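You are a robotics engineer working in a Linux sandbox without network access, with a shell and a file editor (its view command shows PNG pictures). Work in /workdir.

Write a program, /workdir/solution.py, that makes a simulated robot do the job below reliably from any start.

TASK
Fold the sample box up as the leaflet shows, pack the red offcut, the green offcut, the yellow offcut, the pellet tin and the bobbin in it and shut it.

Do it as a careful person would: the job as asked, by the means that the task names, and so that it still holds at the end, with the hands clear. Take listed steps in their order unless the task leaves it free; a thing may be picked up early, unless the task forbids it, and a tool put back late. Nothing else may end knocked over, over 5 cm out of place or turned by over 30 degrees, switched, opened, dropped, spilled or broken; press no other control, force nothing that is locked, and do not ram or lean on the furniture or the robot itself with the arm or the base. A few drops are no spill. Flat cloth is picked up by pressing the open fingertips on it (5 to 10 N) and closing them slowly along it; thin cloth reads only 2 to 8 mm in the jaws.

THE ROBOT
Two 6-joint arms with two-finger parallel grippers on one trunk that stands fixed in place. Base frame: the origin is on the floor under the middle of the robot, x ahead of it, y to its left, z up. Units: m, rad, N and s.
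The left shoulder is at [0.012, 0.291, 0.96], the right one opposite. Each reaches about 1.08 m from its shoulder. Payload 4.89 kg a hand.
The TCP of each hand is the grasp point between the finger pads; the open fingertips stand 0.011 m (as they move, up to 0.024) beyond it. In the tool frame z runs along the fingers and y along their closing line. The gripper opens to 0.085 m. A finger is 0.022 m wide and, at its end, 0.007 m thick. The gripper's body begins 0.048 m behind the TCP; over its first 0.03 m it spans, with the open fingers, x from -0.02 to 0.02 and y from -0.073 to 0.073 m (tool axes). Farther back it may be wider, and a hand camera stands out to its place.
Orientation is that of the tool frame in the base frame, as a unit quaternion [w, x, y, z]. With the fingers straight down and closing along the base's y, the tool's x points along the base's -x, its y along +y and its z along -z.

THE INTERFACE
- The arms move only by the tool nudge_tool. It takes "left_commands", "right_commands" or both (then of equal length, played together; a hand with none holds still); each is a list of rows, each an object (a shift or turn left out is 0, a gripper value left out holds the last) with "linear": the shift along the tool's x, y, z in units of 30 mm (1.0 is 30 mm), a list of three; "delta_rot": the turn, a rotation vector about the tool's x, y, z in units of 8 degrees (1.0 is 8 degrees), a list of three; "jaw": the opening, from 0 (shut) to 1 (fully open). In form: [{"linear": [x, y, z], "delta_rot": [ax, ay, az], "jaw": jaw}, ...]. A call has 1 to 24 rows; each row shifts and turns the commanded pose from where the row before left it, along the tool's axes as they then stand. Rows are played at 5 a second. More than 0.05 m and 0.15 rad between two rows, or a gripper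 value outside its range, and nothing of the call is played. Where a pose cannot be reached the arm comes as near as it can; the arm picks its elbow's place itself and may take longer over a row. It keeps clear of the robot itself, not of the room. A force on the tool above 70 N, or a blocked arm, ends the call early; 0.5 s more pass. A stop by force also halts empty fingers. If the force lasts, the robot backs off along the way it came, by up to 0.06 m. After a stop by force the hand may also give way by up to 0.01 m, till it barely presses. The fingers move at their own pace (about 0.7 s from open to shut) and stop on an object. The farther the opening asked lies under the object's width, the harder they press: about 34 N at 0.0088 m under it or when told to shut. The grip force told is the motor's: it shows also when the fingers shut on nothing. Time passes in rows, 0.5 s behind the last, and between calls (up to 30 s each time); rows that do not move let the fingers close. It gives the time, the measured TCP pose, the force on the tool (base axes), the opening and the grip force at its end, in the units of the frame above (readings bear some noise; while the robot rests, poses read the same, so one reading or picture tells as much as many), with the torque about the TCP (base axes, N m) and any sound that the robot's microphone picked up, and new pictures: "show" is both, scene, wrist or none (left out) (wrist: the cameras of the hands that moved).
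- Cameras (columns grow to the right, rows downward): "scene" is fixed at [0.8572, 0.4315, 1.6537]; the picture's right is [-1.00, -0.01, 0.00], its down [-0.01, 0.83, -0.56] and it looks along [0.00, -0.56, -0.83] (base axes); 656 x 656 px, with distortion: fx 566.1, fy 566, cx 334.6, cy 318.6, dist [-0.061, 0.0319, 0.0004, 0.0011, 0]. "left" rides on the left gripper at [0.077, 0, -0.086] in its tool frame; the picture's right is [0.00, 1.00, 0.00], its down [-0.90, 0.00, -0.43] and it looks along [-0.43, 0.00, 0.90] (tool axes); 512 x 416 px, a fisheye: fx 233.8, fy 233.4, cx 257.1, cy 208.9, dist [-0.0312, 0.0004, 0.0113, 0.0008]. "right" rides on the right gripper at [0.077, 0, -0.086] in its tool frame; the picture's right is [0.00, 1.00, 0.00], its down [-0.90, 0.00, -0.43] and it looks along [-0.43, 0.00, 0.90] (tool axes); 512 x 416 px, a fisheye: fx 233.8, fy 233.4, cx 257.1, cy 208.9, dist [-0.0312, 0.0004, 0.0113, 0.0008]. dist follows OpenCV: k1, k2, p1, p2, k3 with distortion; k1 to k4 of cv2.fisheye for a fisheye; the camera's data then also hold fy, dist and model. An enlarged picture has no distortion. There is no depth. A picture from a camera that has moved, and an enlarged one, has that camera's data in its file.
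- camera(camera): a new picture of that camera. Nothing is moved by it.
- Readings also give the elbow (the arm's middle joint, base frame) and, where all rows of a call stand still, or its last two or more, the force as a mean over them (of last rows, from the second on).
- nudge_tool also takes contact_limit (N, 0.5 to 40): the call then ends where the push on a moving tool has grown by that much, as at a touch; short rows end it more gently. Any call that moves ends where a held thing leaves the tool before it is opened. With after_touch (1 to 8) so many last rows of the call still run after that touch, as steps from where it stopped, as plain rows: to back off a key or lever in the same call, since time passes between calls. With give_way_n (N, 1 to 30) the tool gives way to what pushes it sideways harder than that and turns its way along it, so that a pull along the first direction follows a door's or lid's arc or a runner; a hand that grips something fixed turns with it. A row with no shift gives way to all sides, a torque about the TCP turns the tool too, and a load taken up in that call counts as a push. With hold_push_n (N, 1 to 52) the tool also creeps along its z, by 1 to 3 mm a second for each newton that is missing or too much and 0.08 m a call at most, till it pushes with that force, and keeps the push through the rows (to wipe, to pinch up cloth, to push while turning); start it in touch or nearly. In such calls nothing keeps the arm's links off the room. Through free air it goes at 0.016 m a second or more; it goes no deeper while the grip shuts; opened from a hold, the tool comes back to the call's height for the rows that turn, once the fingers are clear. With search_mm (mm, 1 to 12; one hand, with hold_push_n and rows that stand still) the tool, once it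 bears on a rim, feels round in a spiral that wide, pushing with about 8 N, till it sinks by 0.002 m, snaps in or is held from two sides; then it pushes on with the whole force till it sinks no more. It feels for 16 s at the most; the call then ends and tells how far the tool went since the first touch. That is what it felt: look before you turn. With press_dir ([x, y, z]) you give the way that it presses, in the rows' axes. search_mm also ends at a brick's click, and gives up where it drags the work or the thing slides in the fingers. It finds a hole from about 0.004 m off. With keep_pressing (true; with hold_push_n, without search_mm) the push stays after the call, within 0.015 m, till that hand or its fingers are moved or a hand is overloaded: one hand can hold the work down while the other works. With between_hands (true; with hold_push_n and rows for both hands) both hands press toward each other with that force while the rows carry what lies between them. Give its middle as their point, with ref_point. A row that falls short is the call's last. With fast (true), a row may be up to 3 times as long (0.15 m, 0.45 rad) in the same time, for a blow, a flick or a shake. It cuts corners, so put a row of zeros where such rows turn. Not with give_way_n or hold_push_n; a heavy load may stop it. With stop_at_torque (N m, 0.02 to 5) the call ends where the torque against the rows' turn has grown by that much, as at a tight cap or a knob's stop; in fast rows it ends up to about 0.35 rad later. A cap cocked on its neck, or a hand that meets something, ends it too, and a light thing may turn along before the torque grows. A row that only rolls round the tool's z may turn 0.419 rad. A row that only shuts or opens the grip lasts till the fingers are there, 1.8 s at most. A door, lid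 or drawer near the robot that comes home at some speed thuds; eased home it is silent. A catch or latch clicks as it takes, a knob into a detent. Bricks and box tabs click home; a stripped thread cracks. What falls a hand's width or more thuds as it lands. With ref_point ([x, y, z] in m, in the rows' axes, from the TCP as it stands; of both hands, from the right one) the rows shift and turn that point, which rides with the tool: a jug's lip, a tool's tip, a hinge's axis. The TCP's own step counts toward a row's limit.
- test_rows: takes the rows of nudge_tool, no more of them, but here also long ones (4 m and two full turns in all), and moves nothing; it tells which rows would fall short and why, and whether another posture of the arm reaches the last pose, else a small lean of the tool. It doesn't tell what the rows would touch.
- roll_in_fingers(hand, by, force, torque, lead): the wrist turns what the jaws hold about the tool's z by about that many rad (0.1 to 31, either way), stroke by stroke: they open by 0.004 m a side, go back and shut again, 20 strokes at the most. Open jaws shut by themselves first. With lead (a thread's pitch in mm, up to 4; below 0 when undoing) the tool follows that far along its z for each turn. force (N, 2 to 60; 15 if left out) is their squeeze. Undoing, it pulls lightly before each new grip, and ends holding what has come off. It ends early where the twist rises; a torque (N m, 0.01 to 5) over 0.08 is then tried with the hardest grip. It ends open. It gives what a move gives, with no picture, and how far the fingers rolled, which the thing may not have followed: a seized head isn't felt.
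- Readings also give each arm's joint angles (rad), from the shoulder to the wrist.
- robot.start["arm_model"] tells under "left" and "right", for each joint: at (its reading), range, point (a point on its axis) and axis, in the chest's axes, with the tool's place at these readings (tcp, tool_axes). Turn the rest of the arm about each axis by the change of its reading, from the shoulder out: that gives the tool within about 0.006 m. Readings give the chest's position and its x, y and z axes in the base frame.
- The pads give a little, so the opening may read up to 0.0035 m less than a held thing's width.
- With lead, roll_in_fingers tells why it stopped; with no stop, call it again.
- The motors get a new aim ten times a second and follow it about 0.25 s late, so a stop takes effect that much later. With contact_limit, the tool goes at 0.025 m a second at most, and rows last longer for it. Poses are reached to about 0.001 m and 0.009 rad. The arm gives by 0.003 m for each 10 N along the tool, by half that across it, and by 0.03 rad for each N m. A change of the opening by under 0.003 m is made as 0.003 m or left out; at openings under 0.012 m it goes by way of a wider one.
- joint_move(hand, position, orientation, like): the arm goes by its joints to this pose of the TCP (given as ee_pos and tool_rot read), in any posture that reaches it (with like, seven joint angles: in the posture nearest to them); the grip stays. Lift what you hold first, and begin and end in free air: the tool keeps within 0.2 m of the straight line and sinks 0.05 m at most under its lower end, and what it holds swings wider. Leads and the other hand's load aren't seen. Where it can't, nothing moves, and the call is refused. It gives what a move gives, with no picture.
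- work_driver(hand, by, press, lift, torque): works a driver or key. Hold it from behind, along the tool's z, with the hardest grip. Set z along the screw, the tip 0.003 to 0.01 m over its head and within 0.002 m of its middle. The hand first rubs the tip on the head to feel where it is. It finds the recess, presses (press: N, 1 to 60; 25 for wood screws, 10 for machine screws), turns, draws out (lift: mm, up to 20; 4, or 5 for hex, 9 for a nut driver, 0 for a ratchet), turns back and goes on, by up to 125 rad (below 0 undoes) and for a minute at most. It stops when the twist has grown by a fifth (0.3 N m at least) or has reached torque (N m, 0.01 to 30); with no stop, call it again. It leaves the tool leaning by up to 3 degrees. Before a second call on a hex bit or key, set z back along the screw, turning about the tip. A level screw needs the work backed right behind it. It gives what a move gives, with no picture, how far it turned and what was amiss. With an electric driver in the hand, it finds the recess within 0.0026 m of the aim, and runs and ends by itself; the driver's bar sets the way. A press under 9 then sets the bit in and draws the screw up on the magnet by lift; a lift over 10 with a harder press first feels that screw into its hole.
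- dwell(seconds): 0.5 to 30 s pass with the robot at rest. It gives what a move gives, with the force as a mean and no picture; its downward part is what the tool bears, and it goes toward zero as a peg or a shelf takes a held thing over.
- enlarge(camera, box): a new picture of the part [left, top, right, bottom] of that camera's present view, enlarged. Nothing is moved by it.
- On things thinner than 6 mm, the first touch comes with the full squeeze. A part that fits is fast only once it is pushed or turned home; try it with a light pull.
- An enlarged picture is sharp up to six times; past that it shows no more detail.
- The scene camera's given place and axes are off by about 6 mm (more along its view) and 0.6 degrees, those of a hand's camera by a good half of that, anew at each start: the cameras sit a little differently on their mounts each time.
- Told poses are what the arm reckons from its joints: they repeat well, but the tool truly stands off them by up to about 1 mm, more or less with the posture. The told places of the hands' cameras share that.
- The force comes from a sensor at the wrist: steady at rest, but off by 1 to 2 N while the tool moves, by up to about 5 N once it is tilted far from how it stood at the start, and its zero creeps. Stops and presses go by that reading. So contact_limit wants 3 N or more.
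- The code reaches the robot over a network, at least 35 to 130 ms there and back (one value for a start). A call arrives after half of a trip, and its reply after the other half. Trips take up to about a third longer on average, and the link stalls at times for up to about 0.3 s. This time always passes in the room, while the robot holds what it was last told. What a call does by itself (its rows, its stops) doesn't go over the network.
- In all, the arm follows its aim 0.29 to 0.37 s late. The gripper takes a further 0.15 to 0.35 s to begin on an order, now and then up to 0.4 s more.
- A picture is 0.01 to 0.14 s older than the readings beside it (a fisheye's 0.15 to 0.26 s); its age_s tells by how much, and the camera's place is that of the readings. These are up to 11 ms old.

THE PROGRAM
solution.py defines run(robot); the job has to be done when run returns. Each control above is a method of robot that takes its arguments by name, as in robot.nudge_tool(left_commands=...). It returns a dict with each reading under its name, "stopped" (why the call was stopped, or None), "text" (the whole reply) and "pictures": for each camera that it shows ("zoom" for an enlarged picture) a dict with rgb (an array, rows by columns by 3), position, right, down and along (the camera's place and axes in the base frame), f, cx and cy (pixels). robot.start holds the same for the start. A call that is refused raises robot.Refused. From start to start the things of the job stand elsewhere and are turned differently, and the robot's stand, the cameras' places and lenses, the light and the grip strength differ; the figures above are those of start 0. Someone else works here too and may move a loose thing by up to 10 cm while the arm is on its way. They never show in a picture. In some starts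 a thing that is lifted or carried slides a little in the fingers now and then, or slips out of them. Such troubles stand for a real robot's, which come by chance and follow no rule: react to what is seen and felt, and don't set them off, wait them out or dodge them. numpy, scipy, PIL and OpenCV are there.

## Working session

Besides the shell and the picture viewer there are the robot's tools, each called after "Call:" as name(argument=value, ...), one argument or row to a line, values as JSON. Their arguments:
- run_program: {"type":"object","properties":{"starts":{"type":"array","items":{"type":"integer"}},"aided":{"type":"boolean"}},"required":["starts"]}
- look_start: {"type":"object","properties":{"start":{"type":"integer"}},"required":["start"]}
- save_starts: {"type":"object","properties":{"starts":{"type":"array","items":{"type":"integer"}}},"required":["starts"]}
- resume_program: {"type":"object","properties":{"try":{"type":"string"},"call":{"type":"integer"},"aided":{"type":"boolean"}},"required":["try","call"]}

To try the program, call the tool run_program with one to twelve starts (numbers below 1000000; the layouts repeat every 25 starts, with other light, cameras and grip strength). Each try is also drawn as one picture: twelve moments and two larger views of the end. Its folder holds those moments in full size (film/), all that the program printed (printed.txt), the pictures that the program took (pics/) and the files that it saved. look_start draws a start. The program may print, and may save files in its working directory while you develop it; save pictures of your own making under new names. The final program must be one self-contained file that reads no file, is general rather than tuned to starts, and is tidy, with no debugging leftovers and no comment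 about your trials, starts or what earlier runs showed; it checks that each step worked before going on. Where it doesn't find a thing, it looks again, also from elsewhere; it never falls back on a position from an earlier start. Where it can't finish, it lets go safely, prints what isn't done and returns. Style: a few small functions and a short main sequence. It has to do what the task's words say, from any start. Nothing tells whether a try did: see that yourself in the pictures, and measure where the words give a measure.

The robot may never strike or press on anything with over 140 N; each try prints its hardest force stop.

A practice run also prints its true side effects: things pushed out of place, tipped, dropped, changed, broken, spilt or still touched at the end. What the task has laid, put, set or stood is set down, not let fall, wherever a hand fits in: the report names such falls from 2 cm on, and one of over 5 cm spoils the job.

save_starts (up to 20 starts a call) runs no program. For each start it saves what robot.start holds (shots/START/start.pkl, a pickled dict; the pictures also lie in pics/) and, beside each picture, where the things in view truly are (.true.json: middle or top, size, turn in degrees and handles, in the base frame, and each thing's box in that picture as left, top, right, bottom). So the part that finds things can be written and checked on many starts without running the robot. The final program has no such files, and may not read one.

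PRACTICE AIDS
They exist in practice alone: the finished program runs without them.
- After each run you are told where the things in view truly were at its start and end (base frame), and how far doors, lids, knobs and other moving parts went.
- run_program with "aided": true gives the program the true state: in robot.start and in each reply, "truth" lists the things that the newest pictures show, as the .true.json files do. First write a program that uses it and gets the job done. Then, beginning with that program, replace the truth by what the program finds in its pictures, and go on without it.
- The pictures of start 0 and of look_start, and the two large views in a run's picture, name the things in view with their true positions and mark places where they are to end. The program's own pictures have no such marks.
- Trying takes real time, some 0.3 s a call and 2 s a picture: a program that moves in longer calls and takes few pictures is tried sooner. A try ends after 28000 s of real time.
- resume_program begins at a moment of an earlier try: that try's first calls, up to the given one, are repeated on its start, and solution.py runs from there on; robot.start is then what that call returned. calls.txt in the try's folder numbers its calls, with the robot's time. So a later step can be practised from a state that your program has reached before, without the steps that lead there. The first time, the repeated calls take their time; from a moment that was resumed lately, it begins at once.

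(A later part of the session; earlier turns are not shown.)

View /workdir/pics/grid0.png

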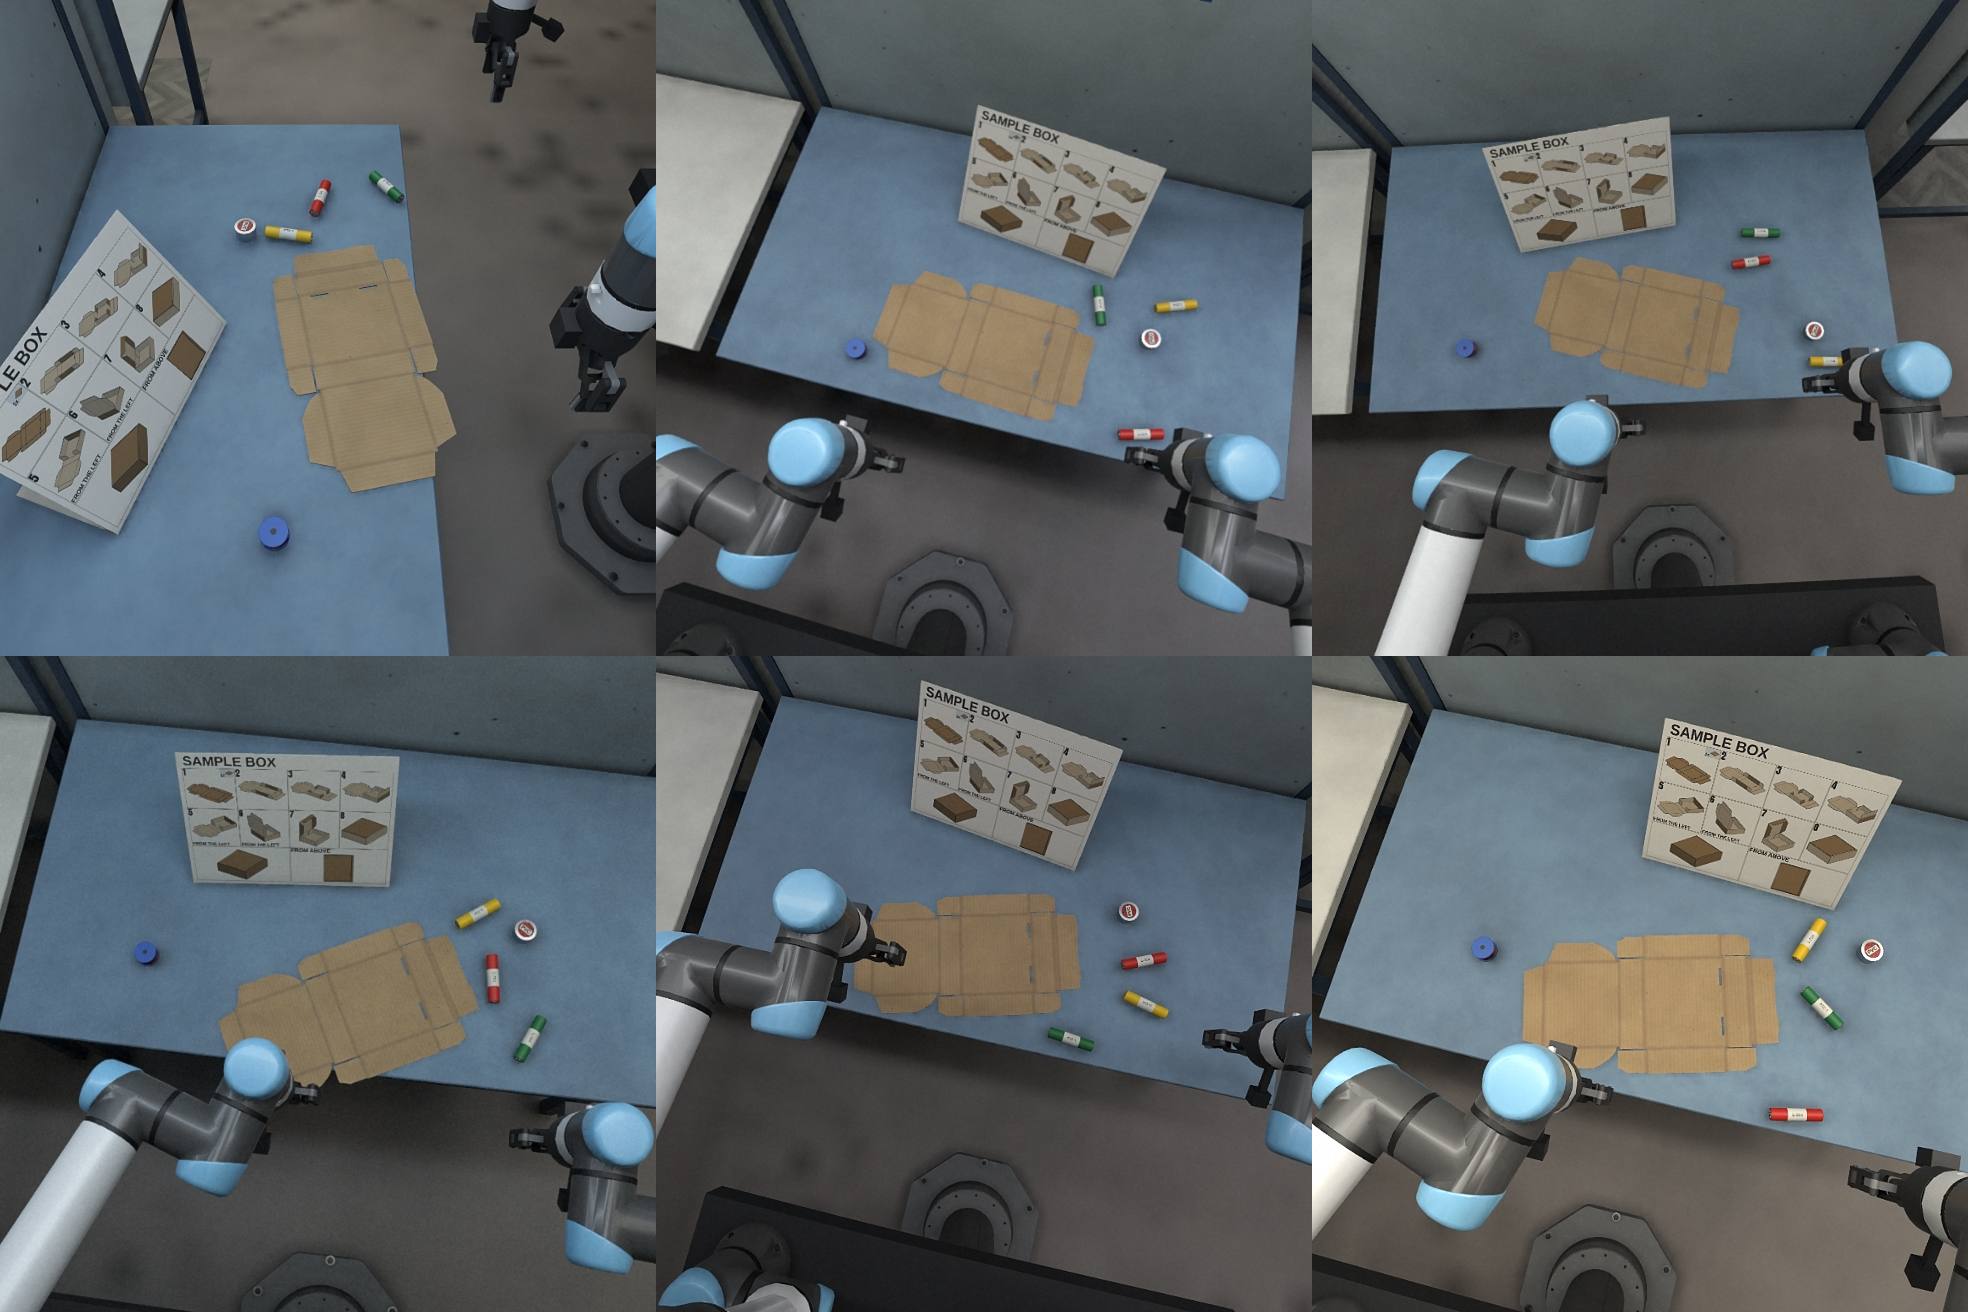

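View /workdir/pics/grid1.png

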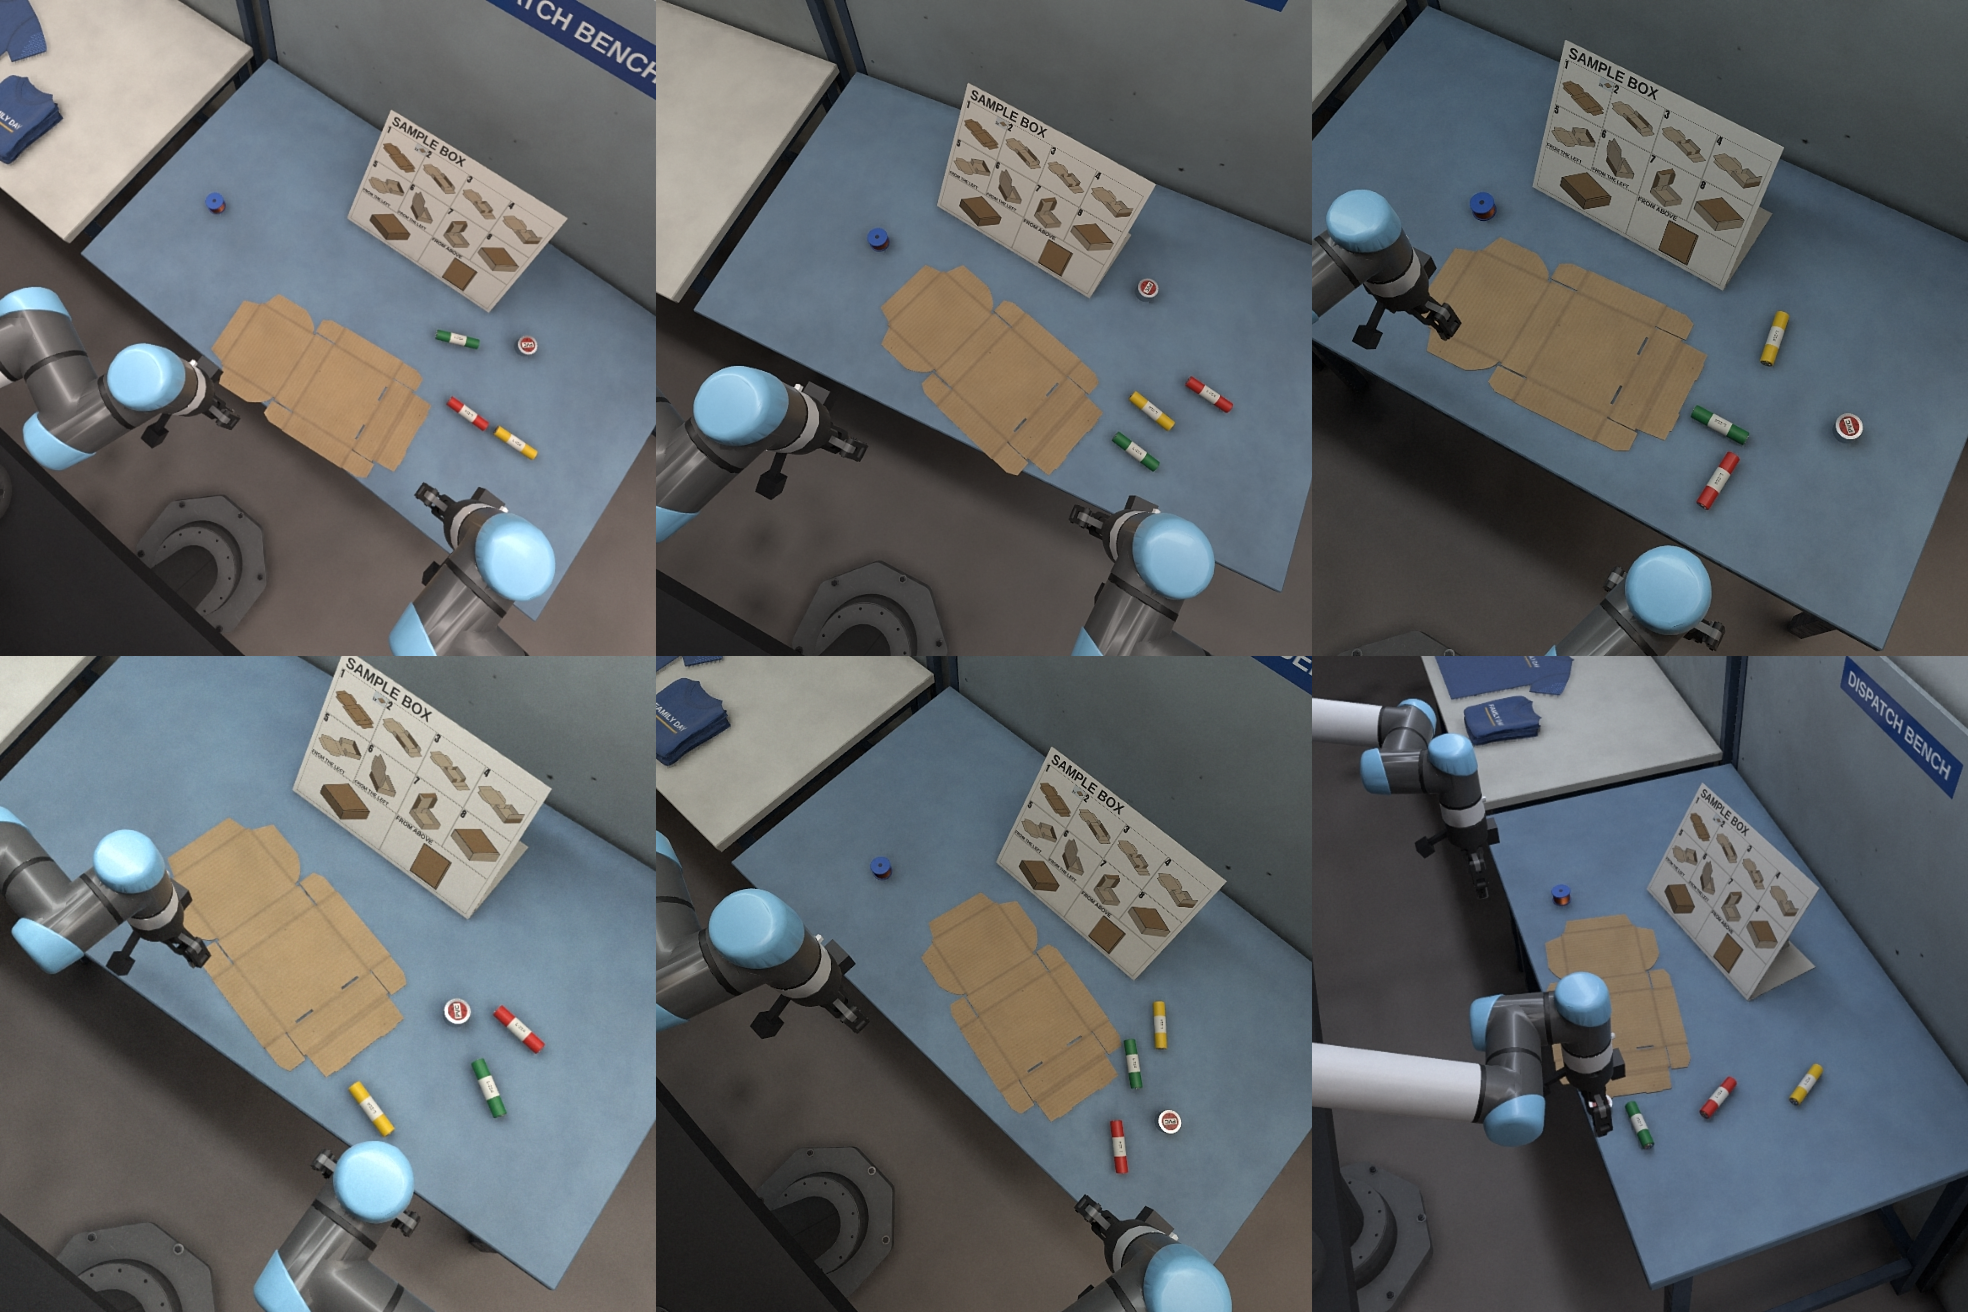

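```bash
cd /workdir; cat > solution.py <<'EOF'
def run(robot):
    for box in ([230,50,360,180],[300,80,420,200],[360,110,480,230],[225,120,345,240],[300,150,430,280],[130,230,410,460],[130,230,260,380],[220,250,330,360],[180,330,290,440],[290,300,410,410],[270,350,390,460]):
        r = robot.enlarge(camera='scene', box=box)
        print(r['text'])
EOF
```

```text
(no output)
```

Call:
run_program(
  starts=[8],
)

```text
start 8: the program ran to its end; ended at 1 s after 11 calls; force stops 0; side effects: none; picture: runs/003_start8/film.png
truly, at the start (base frame, m): sample box middle [0.806, -0.09, 0.741], turned 2.0 degrees; red offcut middle [0.706, -0.387, 0.752], turned 175.0 degrees; sample box inside top [0.806, -0.089, 0.743], turned 2.0 degrees; green offcut middle [0.792, -0.348, 0.752], turned 89.0 degrees; yellow offcut middle [0.979, -0.363, 0.752], turned -172.0 degrees; pellet tin middle [0.887, -0.54, 0.755], turned 42.0 degrees; bobbin middle [0.96, 0.233, 0.755], turned 175.0 degrees; sample box left lid wing middle [0.693, 0.116, 0.741], turned to 0.0 degrees (shut 90.0, open 0.0); sample box left back ear middle [0.686, 0.011, 0.741], turned to 0.0 degrees (shut 90.0, open 0.0); sample box lid middle [0.799, 0.117, 0.741], turned to 0.0 degrees (shut 90.0, open 0.0); sample box back wall middle [0.802, 0.016, 0.741], turned to -0.0 degrees (shut 90.0, open 0.0); sample box lid flap middle [0.796, 0.213, 0.741], turned to 0.0 degrees (shut 90.0, open 0.0); sample box left side middle [0.69, -0.094, 0.741], turned to 0.0 degrees (shut 90.0, open 0.0); sample box right lid wing middle [0.905, 0.124, 0.741], turned to 0.0 degrees (shut 90.0, open 0.0); sample box right back ear middle [0.918, 0.019, 0.741], turned to 0.0 degrees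 (shut 90.0, open 0.0); sample box left front ear middle [0.694, -0.202, 0.741], turned to -0.0 degrees (shut 90.0, open 0.0)
truly, at the end (base frame, m): sample box middle [0.806, -0.09, 0.741], turned 2.0 degrees; red offcut middle [0.706, -0.387, 0.752], turned 175.0 degrees; sample box inside top [0.806, -0.089, 0.743], turned 2.0 degrees; green offcut middle [0.792, -0.348, 0.752], turned 89.0 degrees; yellow offcut middle [0.979, -0.363, 0.752], turned -172.0 degrees; pellet tin middle [0.887, -0.54, 0.755], turned 42.0 degrees; bobbin middle [0.96, 0.233, 0.755], turned 175.0 degrees; sample box left lid wing middle [0.693, 0.116, 0.741], turned to 0.0 degrees (shut 90.0, open 0.0); sample box left back ear middle [0.686, 0.011, 0.741], turned to 0.0 degrees (shut 90.0, open 0.0); sample box lid middle [0.799, 0.117, 0.741], turned to 0.0 degrees (shut 90.0, open 0.0); sample box back wall middle [0.802, 0.016, 0.741], turned to -0.0 degrees (shut 90.0, open 0.0); sample box lid flap middle [0.796, 0.213, 0.741], turned to 0.0 degrees (shut 90.0, open 0.0); sample box left side middle [0.69, -0.094, 0.741], turned to 0.0 degrees (shut 90.0, open 0.0); sample box right lid wing middle [0.905, 0.124, 0.741], turned to 0.0 degrees (shut 90.0, open 0.0); sample box right back ear middle [0.918, 0.019, 0.741], turned to 0.0 degrees (shut 90.0, open 0.0); sample box left front ear middle [0.694, -0.202, 0.741], turned to -0.0 degrees (shut 90.0, open 0.0)
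truly, parts that move: sample box left lid wing turns from 90 (shut) to 0 (open) degrees: 0 at the start, 0 to 0 on the way, 0 at the end; sample box left back ear turns from 90 (shut) to 0 (open) degrees: 0 at the start, 0 to 0 on the way, 0 at the end; sample box lid turns from 90 (shut) to 0 (open) degrees: 0 at the start, 0 to 0 on the way, 0 at the end; sample box back wall turns from 90 (shut) to 0 (open) degrees: -0 at the start, -0 to -0 on the way, -0 at the end; sample box lid flap turns from 90 (shut) to 0 (open) degrees: 0 at the start, 0 to 0 on the way, 0 at the end; sample box left side turns from 90 (shut) to 0 (open) degrees: 0 at the start, 0 to 0 on the way, 0 at the end; sample box right lid wing turns from 90 (shut) to 0 (open) degrees: 0 at the start, 0 to 0 on the way, 0 at the end; sample box right back ear turns from 90 (shut) to 0 (open) degrees: 0 at the start, 0 to 0 on the way, 0 at the end
4.98 times; it has an f, cx and cy of its own
5.41 times; it has an f, cx and cy of its own
5.42 times; it has an f, cx and cy of its own
5.42 times; it has an f, cx and cy of its own
5.02 times; it has an f, cx and cy of its own
2.33 times; it has an f, cx and cy of its own
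4.35 times; it has an f, cx and cy of its own
5.95 times; it has an f, cx and cy of its own
5.93 times; it has an f, cx and cy of its own
5.46 times; it has an f, cx and cy of its own
5.46 times; it has an f, cx and cy of its own
```

```bash
cd /workdir; cat > /tmp/m.py <<'EOF'
import cv2, numpy as np, json, pickle
d='runs/003_start8/pics/'
ims=[cv2.imread(d+f'{i:03d}_zoom.png') for i in range(1,7)]
ims=[cv2.copyMakeBorder(im,0,656-im.shape[0],0,656-im.shape[1],0) for im in ims]
cv2.imwrite('pics/leaf.png',np.vstack([np.hstack(ims[:3]),np.hstack(ims[3:])]))
T={}
for i in range(12):
    TT={}
    for c in ('scene','left','right'):
        for t in json.load(open(f'shots/{i}/pics/000_{c}.true.json'))['things']: TT[t['name']]=t
    b=TT['sample box']; c=np.array(b['centre']); 
    ax=[t for n,t in TT.items() if n.endswith('back wall')][0]['axis']
    a=np.radians(b['yaw']); R=np.array([[np.cos(a),-np.sin(a),0],[np.sin(a),np.cos(a),0],[0,0,1]])
    for n,t in TT.items():
        if 'moves' in t:
            T.setdefault(n,[]).append(np.r_[R.T@(np.array(t['centre'])-c),R.T@(np.array(t['pivot'])-c),R.T@np.array(t['axis']),t['shut_open'],R.T@(np.array(t.get('handles',[c])[0])-c)])
np.set_printoptions(suppress=True,linewidth=200,precision=4)
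for n,v in T.items(): print(n,len(v),np.mean(v,0))
EOF
python3 /tmp/m.py
```

```text
sample box left lid wing 12 [-0.1057  0.2104  0.     -0.0868  0.2074  0.      0.0007  0.9993  0.     90.      0.     -0.1198  0.2215  0.    ]
sample box lid flap 7 [-0.0002  0.3037  0.     -0.0004  0.2835  0.      1.      0.0013  0.     90.      0.     -0.0005  0.3165  0.    ]
sample box left back ear 12 [-0.1158  0.1056  0.     -0.1168  0.0781  0.      0.9993 -0.0007  0.     90.      0.     -0.106   0.1267  0.    ]
sample box lid 8 [ 0.0001  0.2073  0.     -0.      0.1305  0.      1.0002  0.0002  0.     90.      0.      0.      0.      0.    ]
sample box left front ear 12 [-0.116  -0.1073  0.     -0.1168 -0.0781  0.     -0.9993  0.0007  0.     90.      0.     -0.1061 -0.1302  0.    ]
sample box back wall 12 [ 0.      0.1063  0.      0.0001  0.0815  0.      0.9993 -0.0007  0.     90.      0.      0.      0.      0.    ]
sample box left side 12 [-0.116   0.0001  0.     -0.0913  0.      0.      0.0007  0.9993  0.     90.      0.      0.      0.      0.    ]
sample box right lid wing 5 [ 0.1057  0.2104  0.      0.0868  0.207   0.     -0.0001 -1.0002  0.     90.      0.      0.1197  0.2216  0.    ]
sample box inner wall 6 [ 0.0001 -0.1615  0.      0.0001 -0.1375  0.     -0.9979  0.0018  0.     90.      0.      0.0001 -0.1777  0.    ]
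sample box wall top 7 [ 0.     -0.1342  0.     -0.0001 -0.1304  0.     -0.9986  0.0011  0.     90.      0.      0.      0.      0.    ]
sample box front wall 6 [-0.0002 -0.1063  0.      0.0001 -0.0815  0.     -0.999   0.0022  0.     90.      0.      0.      0.      0.    ]
sample box right front ear 4 [ 0.1159 -0.1077  0.      0.1168 -0.0785  0.     -0.9974  0.0023  0.     90.      0.      0.1119 -0.1304  0.    ]
sample box right back ear 4 [ 0.1158  0.1051  0.      0.1168  0.078   0.      1.0003 -0.0024  0.     90.      0.      0.1118  0.1262  0.    ]
```

View /workdir/pics/leaf.png

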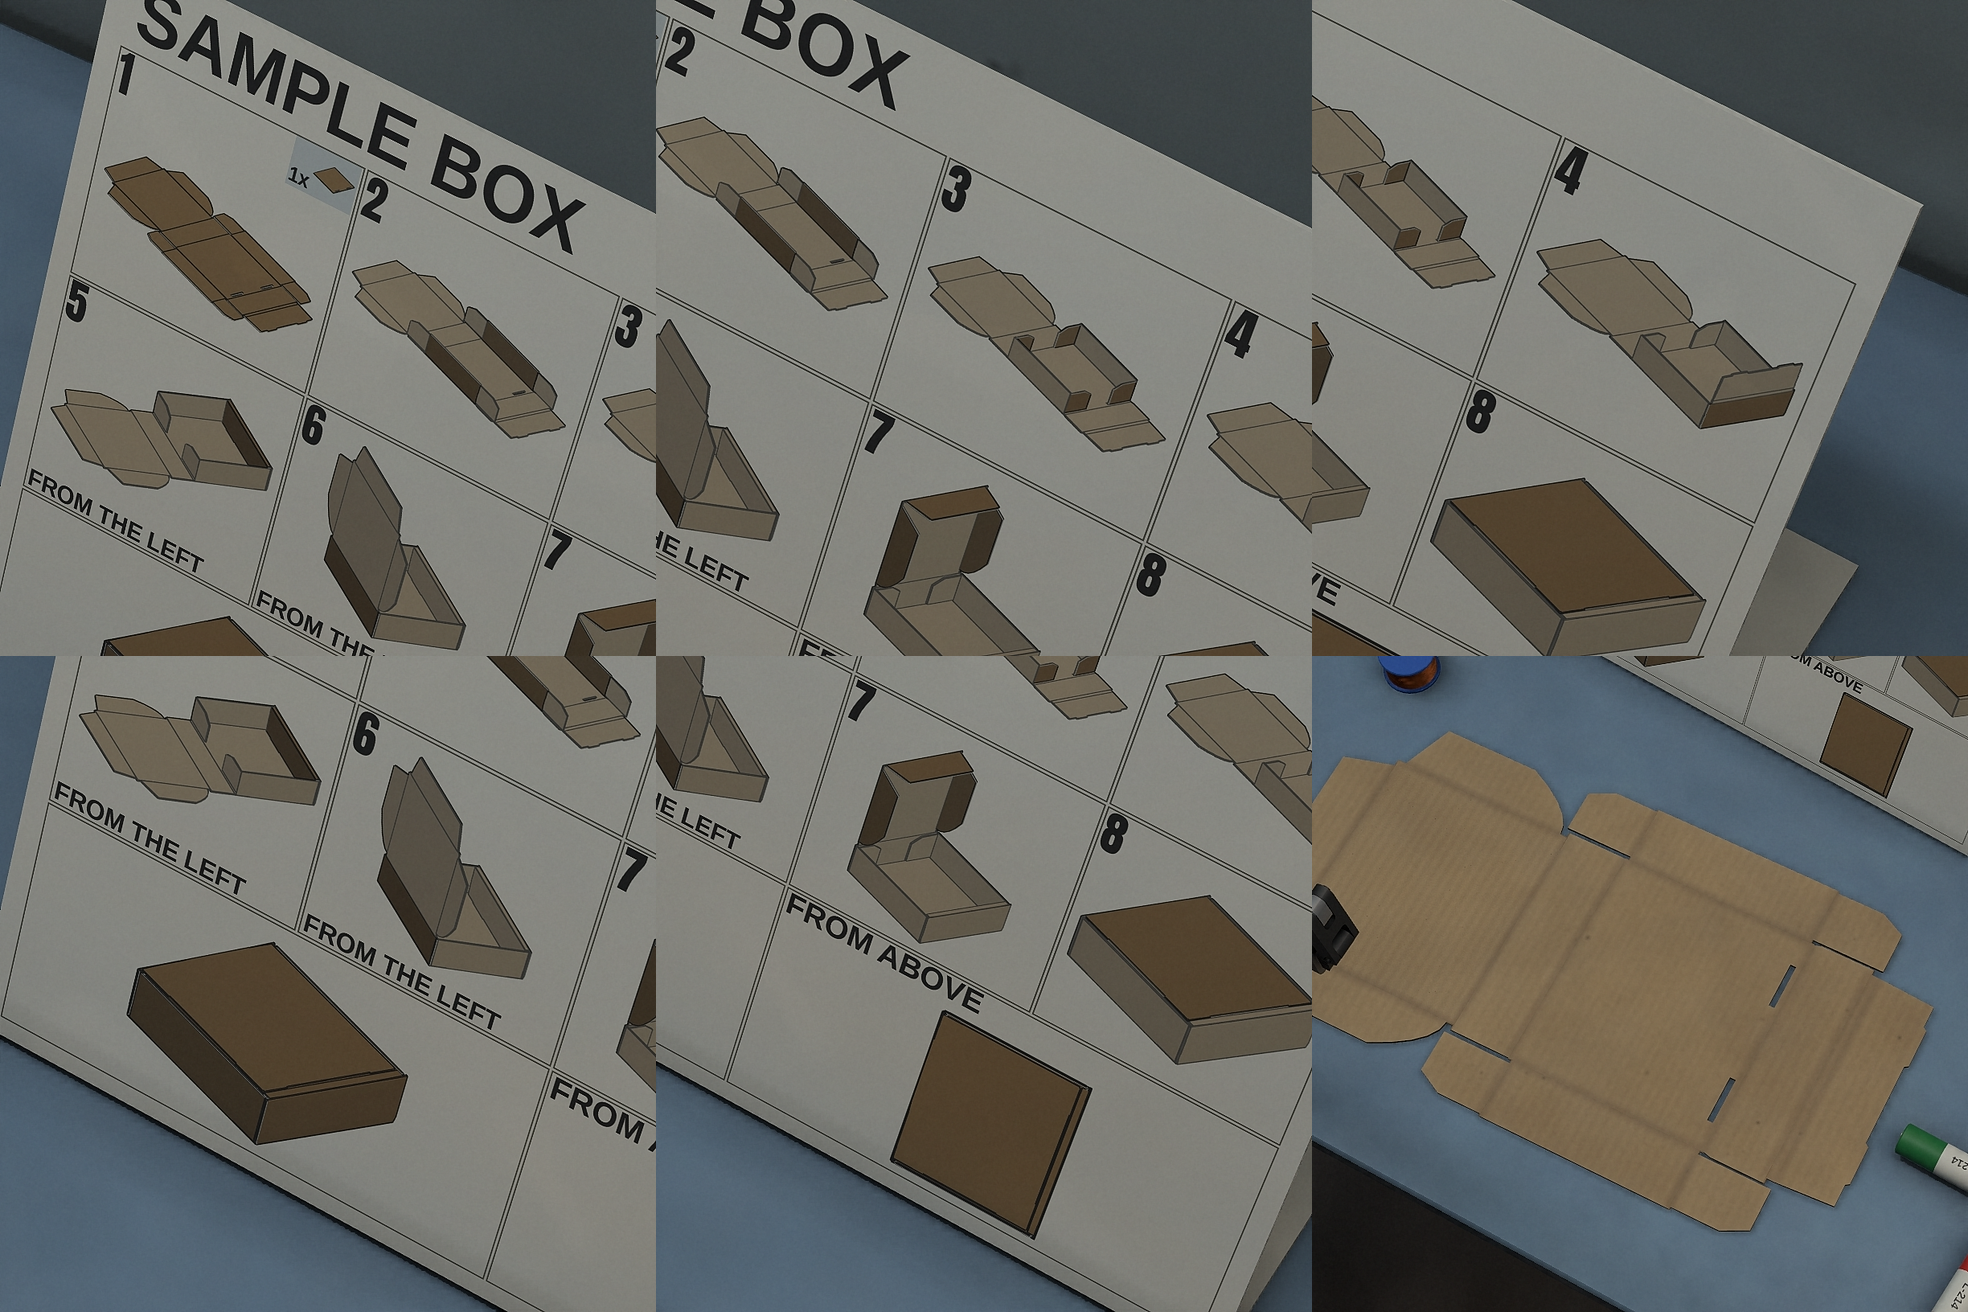

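```bash
cd /workdir; cat > /tmp/m.py <<'EOF'
import cv2, numpy as np, json, pickle
d='runs/003_start8/pics/'
c=np.array([0.806,-0.0905,0.743]); a=np.radians(2.0)
S=3000
xs=np.arange(0.16,-0.16,-1/S); ys=np.arange(0.34,-0.21,-1/S)
X,Y=np.meshgrid(xs,ys,indexing='ij')
P=np.stack([c[0]+X*np.cos(a)-Y*np.sin(a),c[1]+X*np.sin(a)+Y*np.cos(a),np.full_like(X,c[2])],-1)
out=np.zeros(X.shape+(3,),np.uint8)
for i in (6,7,8,9,10,11):
    im=cv2.imread(d+f'{i:03d}_zoom.png'); j=json.load(open(d+f'{i:03d}_zoom.json'))
    Q=P-np.array(j['position']); z=Q@np.array(j['along'])
    u=(j['cx']+j['f']*(Q@np.array(j['right']))/z).astype(np.float32); v=(j['cy']+j['f']*(Q@np.array(j['down']))/z).astype(np.float32)
    w=cv2.remap(im,u,v,cv2.INTER_LINEAR); m=(u>1)&(v>1)&(u<im.shape[1]-2)&(v<im.shape[0]-2)
    out[m]=w[m]
out=cv2.convertScaleAbs(out,alpha=1.5)
cv2.imwrite('pics/blank_raw.png',out)
for x in np.arange(-0.15,0.16,0.05):
    r=int((0.16-x)*S); cv2.line(out,(0,r),(20,r),(0,255,255),1); cv2.putText(out,f'{x:.2f}',(22,r),0,0.5,(0,255,255))
for y in np.arange(-0.2,0.34,0.05):
    r=int((0.34-y)*S); cv2.line(out,(r,0),(r,20),(0,255,255),1); cv2.putText(out,f'{y:.2f}',(r,35),0,0.5,(0,255,255))
cv2.imwrite('pics/blank.png',out)
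raw=cv2.imread('pics/blank_raw.png').astype(int)
m=((raw[...,2]-raw[...,0])>15).astype(np.uint8)
m=cv2.morphologyEx(m,cv2.MORPH_OPEN,np.ones((3,3)))
cs,h=cv2.findContours(m,cv2.RETR_CCOMP,cv2.CHAIN_APPROX_NONE)
for cc in sorted(cs,key=cv2.contourArea)[::-1][:5]:
    p=cv2.approxPolyDP(cc,2.5,True)[:,0]
    print([(round((0.16-q[1]/S)*1000,1),round((0.34-q[0]/S)*1000,1)) for q in p.tolist()])
EOF
python3 /tmp/m.py; python3 -c "
from PIL import Image
print(Image.open('runs/003_start8/film.png').size, Image.open('runs/003_start8/film/00_0s.png').size)"; python3 -V; python3 -c "import cv2,scipy,numpy;print(cv2.__version__,scipy.__version__,numpy.__version__)"; python3 -c "import matplotlib"
```

```text
[(76.0, 340.0), (-3.7, 340.0), (-30.0, 323.3), (-36.0, 300.3), (-28.7, 299.0), (-28.3, 289.3), (-50.3, 249.0), (-80.7, 249.7), (-82.0, 252.3), (-87.3, 252.7), (-87.7, 264.0), (-91.0, 259.3), (-92.7, 259.0), (-92.3, 265.7), (-81.3, 283.3), (-79.7, 291.3), (-124.0, 264.0), (-124.0, 196.0), (-114.0, 176.3), (-104.7, 163.3), (-95.0, 154.7), (-91.0, 152.3), (-85.0, 151.3), (-84.3, 146.3), (-88.0, 145.3), (-88.0, 96.7), (-89.7, 92.7), (-91.7, 93.3), (-91.7, 149.0), (-124.3, 149.0), (-135.3, 128.3), (-135.3, 93.3), (-137.3, 92.7), (-137.7, -66.0), (-136.0, -66.7), (-136.0, -105.3), (-125.7, -125.3), (-92.3, -125.0), (-92.0, -66.7), (-89.7, -66.7), (-88.7, -69.0), (-90.3, -75.7), (-90.7, -118.7), (-86.3, -119.3), (-83.3, -171.7), (-66.0, -171.7), (-63.7, -174.7), (-32.3, -174.7), (-30.0, -171.7), (35.0, -172.0), (38.0, -175.0), (67.3, -175.0), (71.0, -172.0), (88.3, -171.7), (91.7, -120.0), (95.7, -119.0), (96.3, -116.7), (96.3, -74.0), (95.0, -70.0), (96.0, -66.3), (98.3, -67.3), (98.3, -125.7), (131.7, -125.3), (142.0, -105.3), (142.0, -67.0), (144.0, -65.3), (144.7, 92.3), (143.0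, 93.0), (143.0, 129.3), (133.0, 148.7), (99.7, 148.7), (99.0, 93.3), (96.7, 92.7), (95.7, 95.7), (96.0, 144.7), (92.0, 146.0), (92.7, 151.3), (99.0, 152.7), (107.0, 157.7), (116.7, 168.0), (124.7, 180.3), (133.0, 197.0), (133.3, 276.0), (93.0, 292.7), (93.0, 298.3), (87.0, 300.3)]
[(72.3, -60.3), (72.3, -63.7), (71.0, -64.7), (35.0, -64.0), (35.7, -59.7)]
[(-29.0, -64.0), (-31.7, -64.7), (-66.0, -64.0), (-65.3, -59.7), (-29.3, -59.7)]
[(153.0, 340.0), (152.3, 331.7), (153.7, 326.0), (160.0, 318.0), (160.0, 337.0), (158.7, 340.0)]
[(-67.0, 295.3), (-70.0, 292.3), (-71.3, 285.0), (-69.7, 285.3), (-67.0, 290.7)]
(1280, 1000) (640, 400)
Python 3.13.15
4.12.0 1.16.1 2.3.5Traceback (most recent call last):
  File "<string>", line 1, in <module>
    import matplotlib
ModuleNotFoundError: No module named 'matplotlib'
```

View /workdir/pics/blank.png

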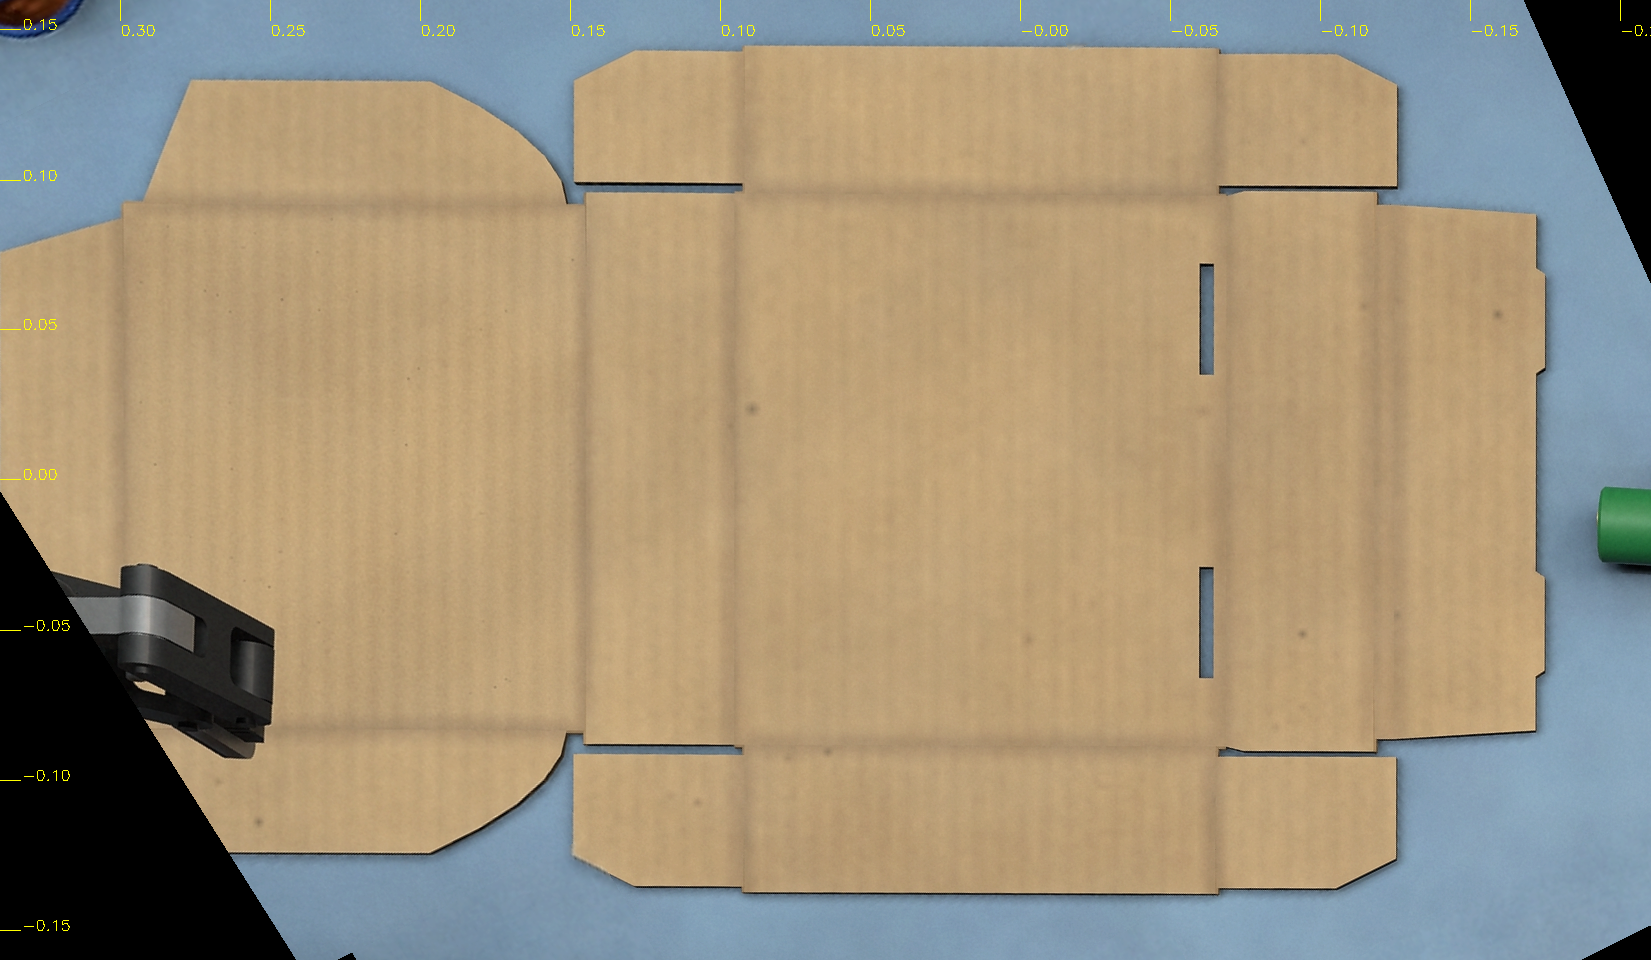

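View /workdir/runs/003_start8/film.png

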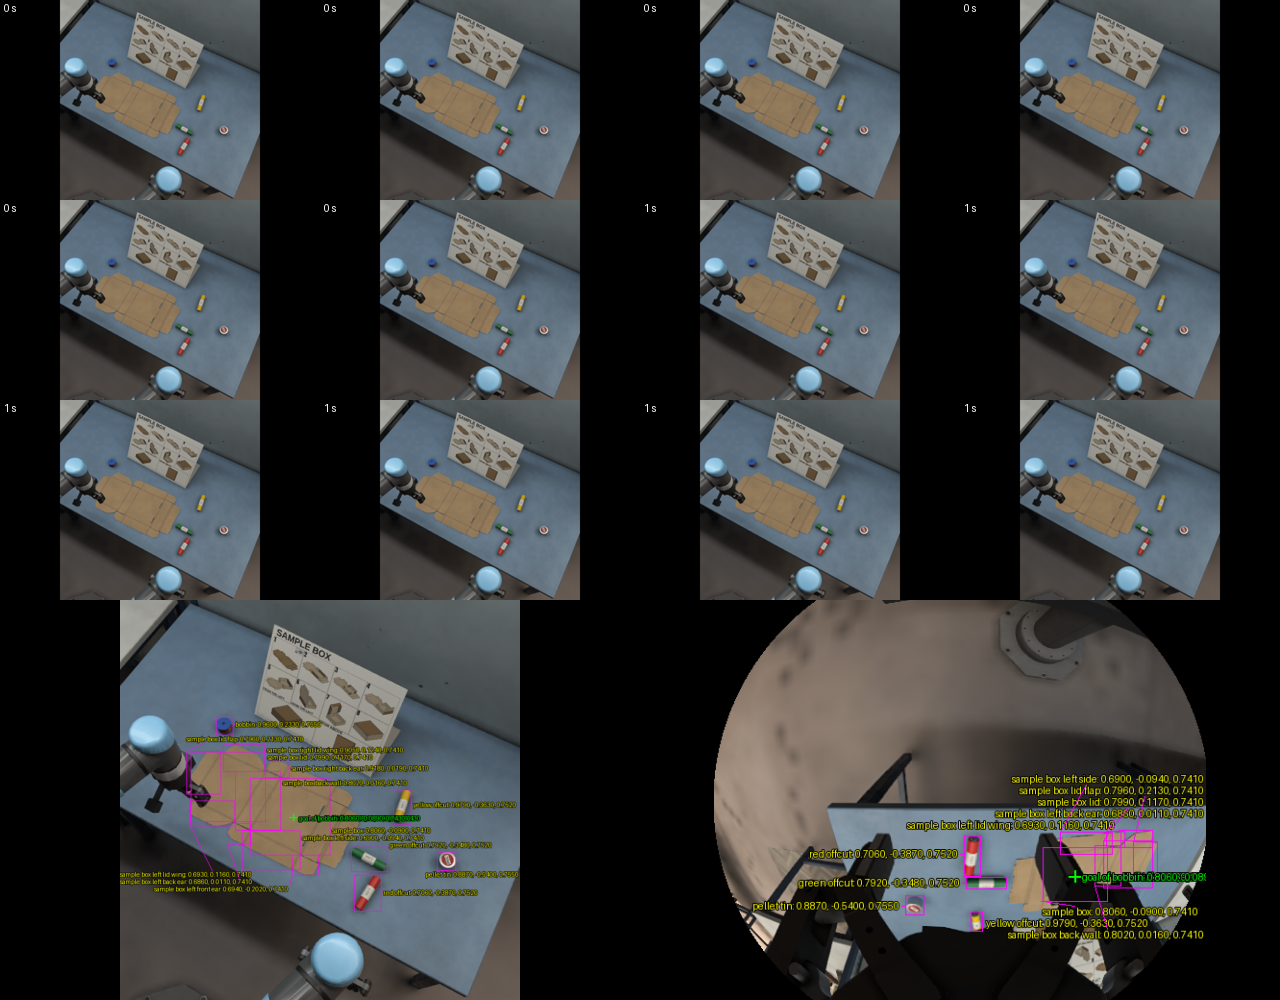

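```bash
mkdir -p /workdir/dev; cd /workdir; cat > dev/lib0.py <<'EOF'
import numpy as np, cv2, pickle, time
from scipy.spatial.transform import Rotation as Rot
np.set_printoptions(suppress=True, precision=4, linewidth=200)
A = lambda *v: np.array(v, float)
def unit(v): v=np.asarray(v,float); return v/np.linalg.norm(v)
def rot(axis, deg): return Rot.from_rotvec(unit(axis)*np.radians(deg)).as_matrix()
def quat2R(q): return Rot.from_quat([q[1],q[2],q[3],q[0]]).as_matrix()
def frame(z, y):
    z=unit(z); y=np.asarray(y,float); y=unit(y-z*(y@z)); return np.column_stack([np.cross(y,z),y,z])
DOWN=frame((0,0,-1),(0,1,0))
def tip_len(w):
    # fingertip beyond the TCP at opening w (m)
    s=(w/2+0.0049)/0.0571
    return 0.024-0.0571*(np.sqrt(1-(0.0049/0.0571)**2)-np.sqrt(1-s*s))*0.013/0.0251
class Rig:
    def __init__(s, robot):
        s.r=robot; s.last=robot.start; s.cmd={}; s.jaw={}
        for h in ('left','right'): s.sync(h); s.jaw[h]=min(1,s.last[h+'_grip_width']/0.085)
    def pose(s,h): return np.array(s.last[h+'_ee_pos']), quat2R(s.last[h+'_tool_rot'])
    def force(s,h): return np.array(s.last[h+'_ft_force'])
    def sync(s,h): s.cmd[h]=s.pose(h)
    def rows(s,h,way,step,turn):
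        p,R=s.cmd[h]; out=[]
        for w in way:
            q,Q=np.asarray(w[0],float),w[1]; jaw=w[2] if len(w)>2 else None
            rv=Rot.from_matrix(R.T@Q).as_rotvec()
            n=max(1,int(np.ceil(np.linalg.norm(q-p)/step-1e-6)),int(np.ceil(np.linalg.norm(rv)/turn-1e-6)))
            d=(q-p)/n; dR=Rot.from_rotvec(rv/n).as_matrix()
            for i in range(n):
                row={'linear':(R.T@d/0.03).tolist(),'delta_rot':(np.degrees(rv/n)/8).tolist()}
                if jaw is not None: row['jaw']=float(jaw); s.jaw[h]=jaw
                p=p+d; R=R@dR; out.append((row,p,R))
        return out
    def go(s,left=None,right=None,step=0.04,turn=0.14,**kw):
        plan={h:s.rows(h,w,step,turn) for h,w in (('left',left),('right',right)) if w}
        n=max(map(len,plan.values()))
        for h,v in plan.items(): v+= [({},v[-1][1],v[-1][2])]*(n-len(v))
        for i in range(0,n,24):
            s.last=s.r.nudge_tool(**{h+'_commands':[x[0] for x in v[i:i+24]] for h,v in plan.items()},**kw)
            if s.last['stopped']:
                print('STOPPED',s.last['stopped'])
                for h in plan: s.sync(h)
                return False
            for h,v in plan.items(): s.cmd[h]=v[i:i+24][-1][1:]
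        return True
    def err(s,h):
        p,R=s.pose(h); q,Q=s.cmd[h]
        return np.round((p-q)*1000,1), round(float(np.degrees(np.linalg.norm(Rot.from_matrix(R.T@Q).as_rotvec()))),2)
    def st(s,tag=''):
        print(tag,'t=%.1f'%s.last['time'],*[f"{h[0]}: e{s.err(h)} F{np.round(s.force(h),1)}" for h in ('left','right')])
    def zoom(s,cam,pt,half):
        c=s.r.start['pictures']['scene'] if 'scene' in s.r.start.get('pictures',{}) else None
        if c is None: c=s.r.camera(camera='scene')['pictures']['scene']; s.r.start.setdefault('pictures',{})['scene']=c
        q=np.asarray(pt)-c['position']; z=q@c['along']; u=c['cx']+c['f']*(q@c['right'])/z; v=c['cy']+c['f']*(q@c['down'])/z; r=half*c['f']/z
        return s.r.enlarge(camera='scene',box=[int(max(0,u-r)),int(max(0,v-r)),int(min(655,u+r)),int(min(655,v+r))])
EOF
cat > dev/e1.py <<'EOF'
def run(robot):
    g=Rig(robot)
    c=robot.start['pictures']['scene']; print({k:v for k,v in c.items() if k!='rgb'})
    P=A(0.62,-0.12,1.2)
    g.go(left=[(A(0.5,0.45,1.1),DOWN)], right=[(P,frame((0,1,0),(-1,0,0)))]); g.st(); print(g.last['text'])
    for j in (1,0.5,0.0):
        g.go(right=[(*g.cmd['right'],j)]); g.st(); print(g.last['right_grip_width'])
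        g.zoom('scene',P+A(0,-0.07,0),0.12)
    g.go(right=[(P,frame((0,1,0),(0,0,-1)))]); g.st()
    g.zoom('scene',P+A(0,-0.1,0),0.16)
    for k in range(6):
        g.go(right=[(g.cmd['right'][0]+A(0.03,0,0)*(-1)**k,g.cmd['right'][1])]); g.st()
    print(robot.test_rows(right_commands=[{'linear':[0,0,30]}])['text'])
EOF
cat dev/lib0.py dev/e1.py > solution.py
```

```text
(no output)
```

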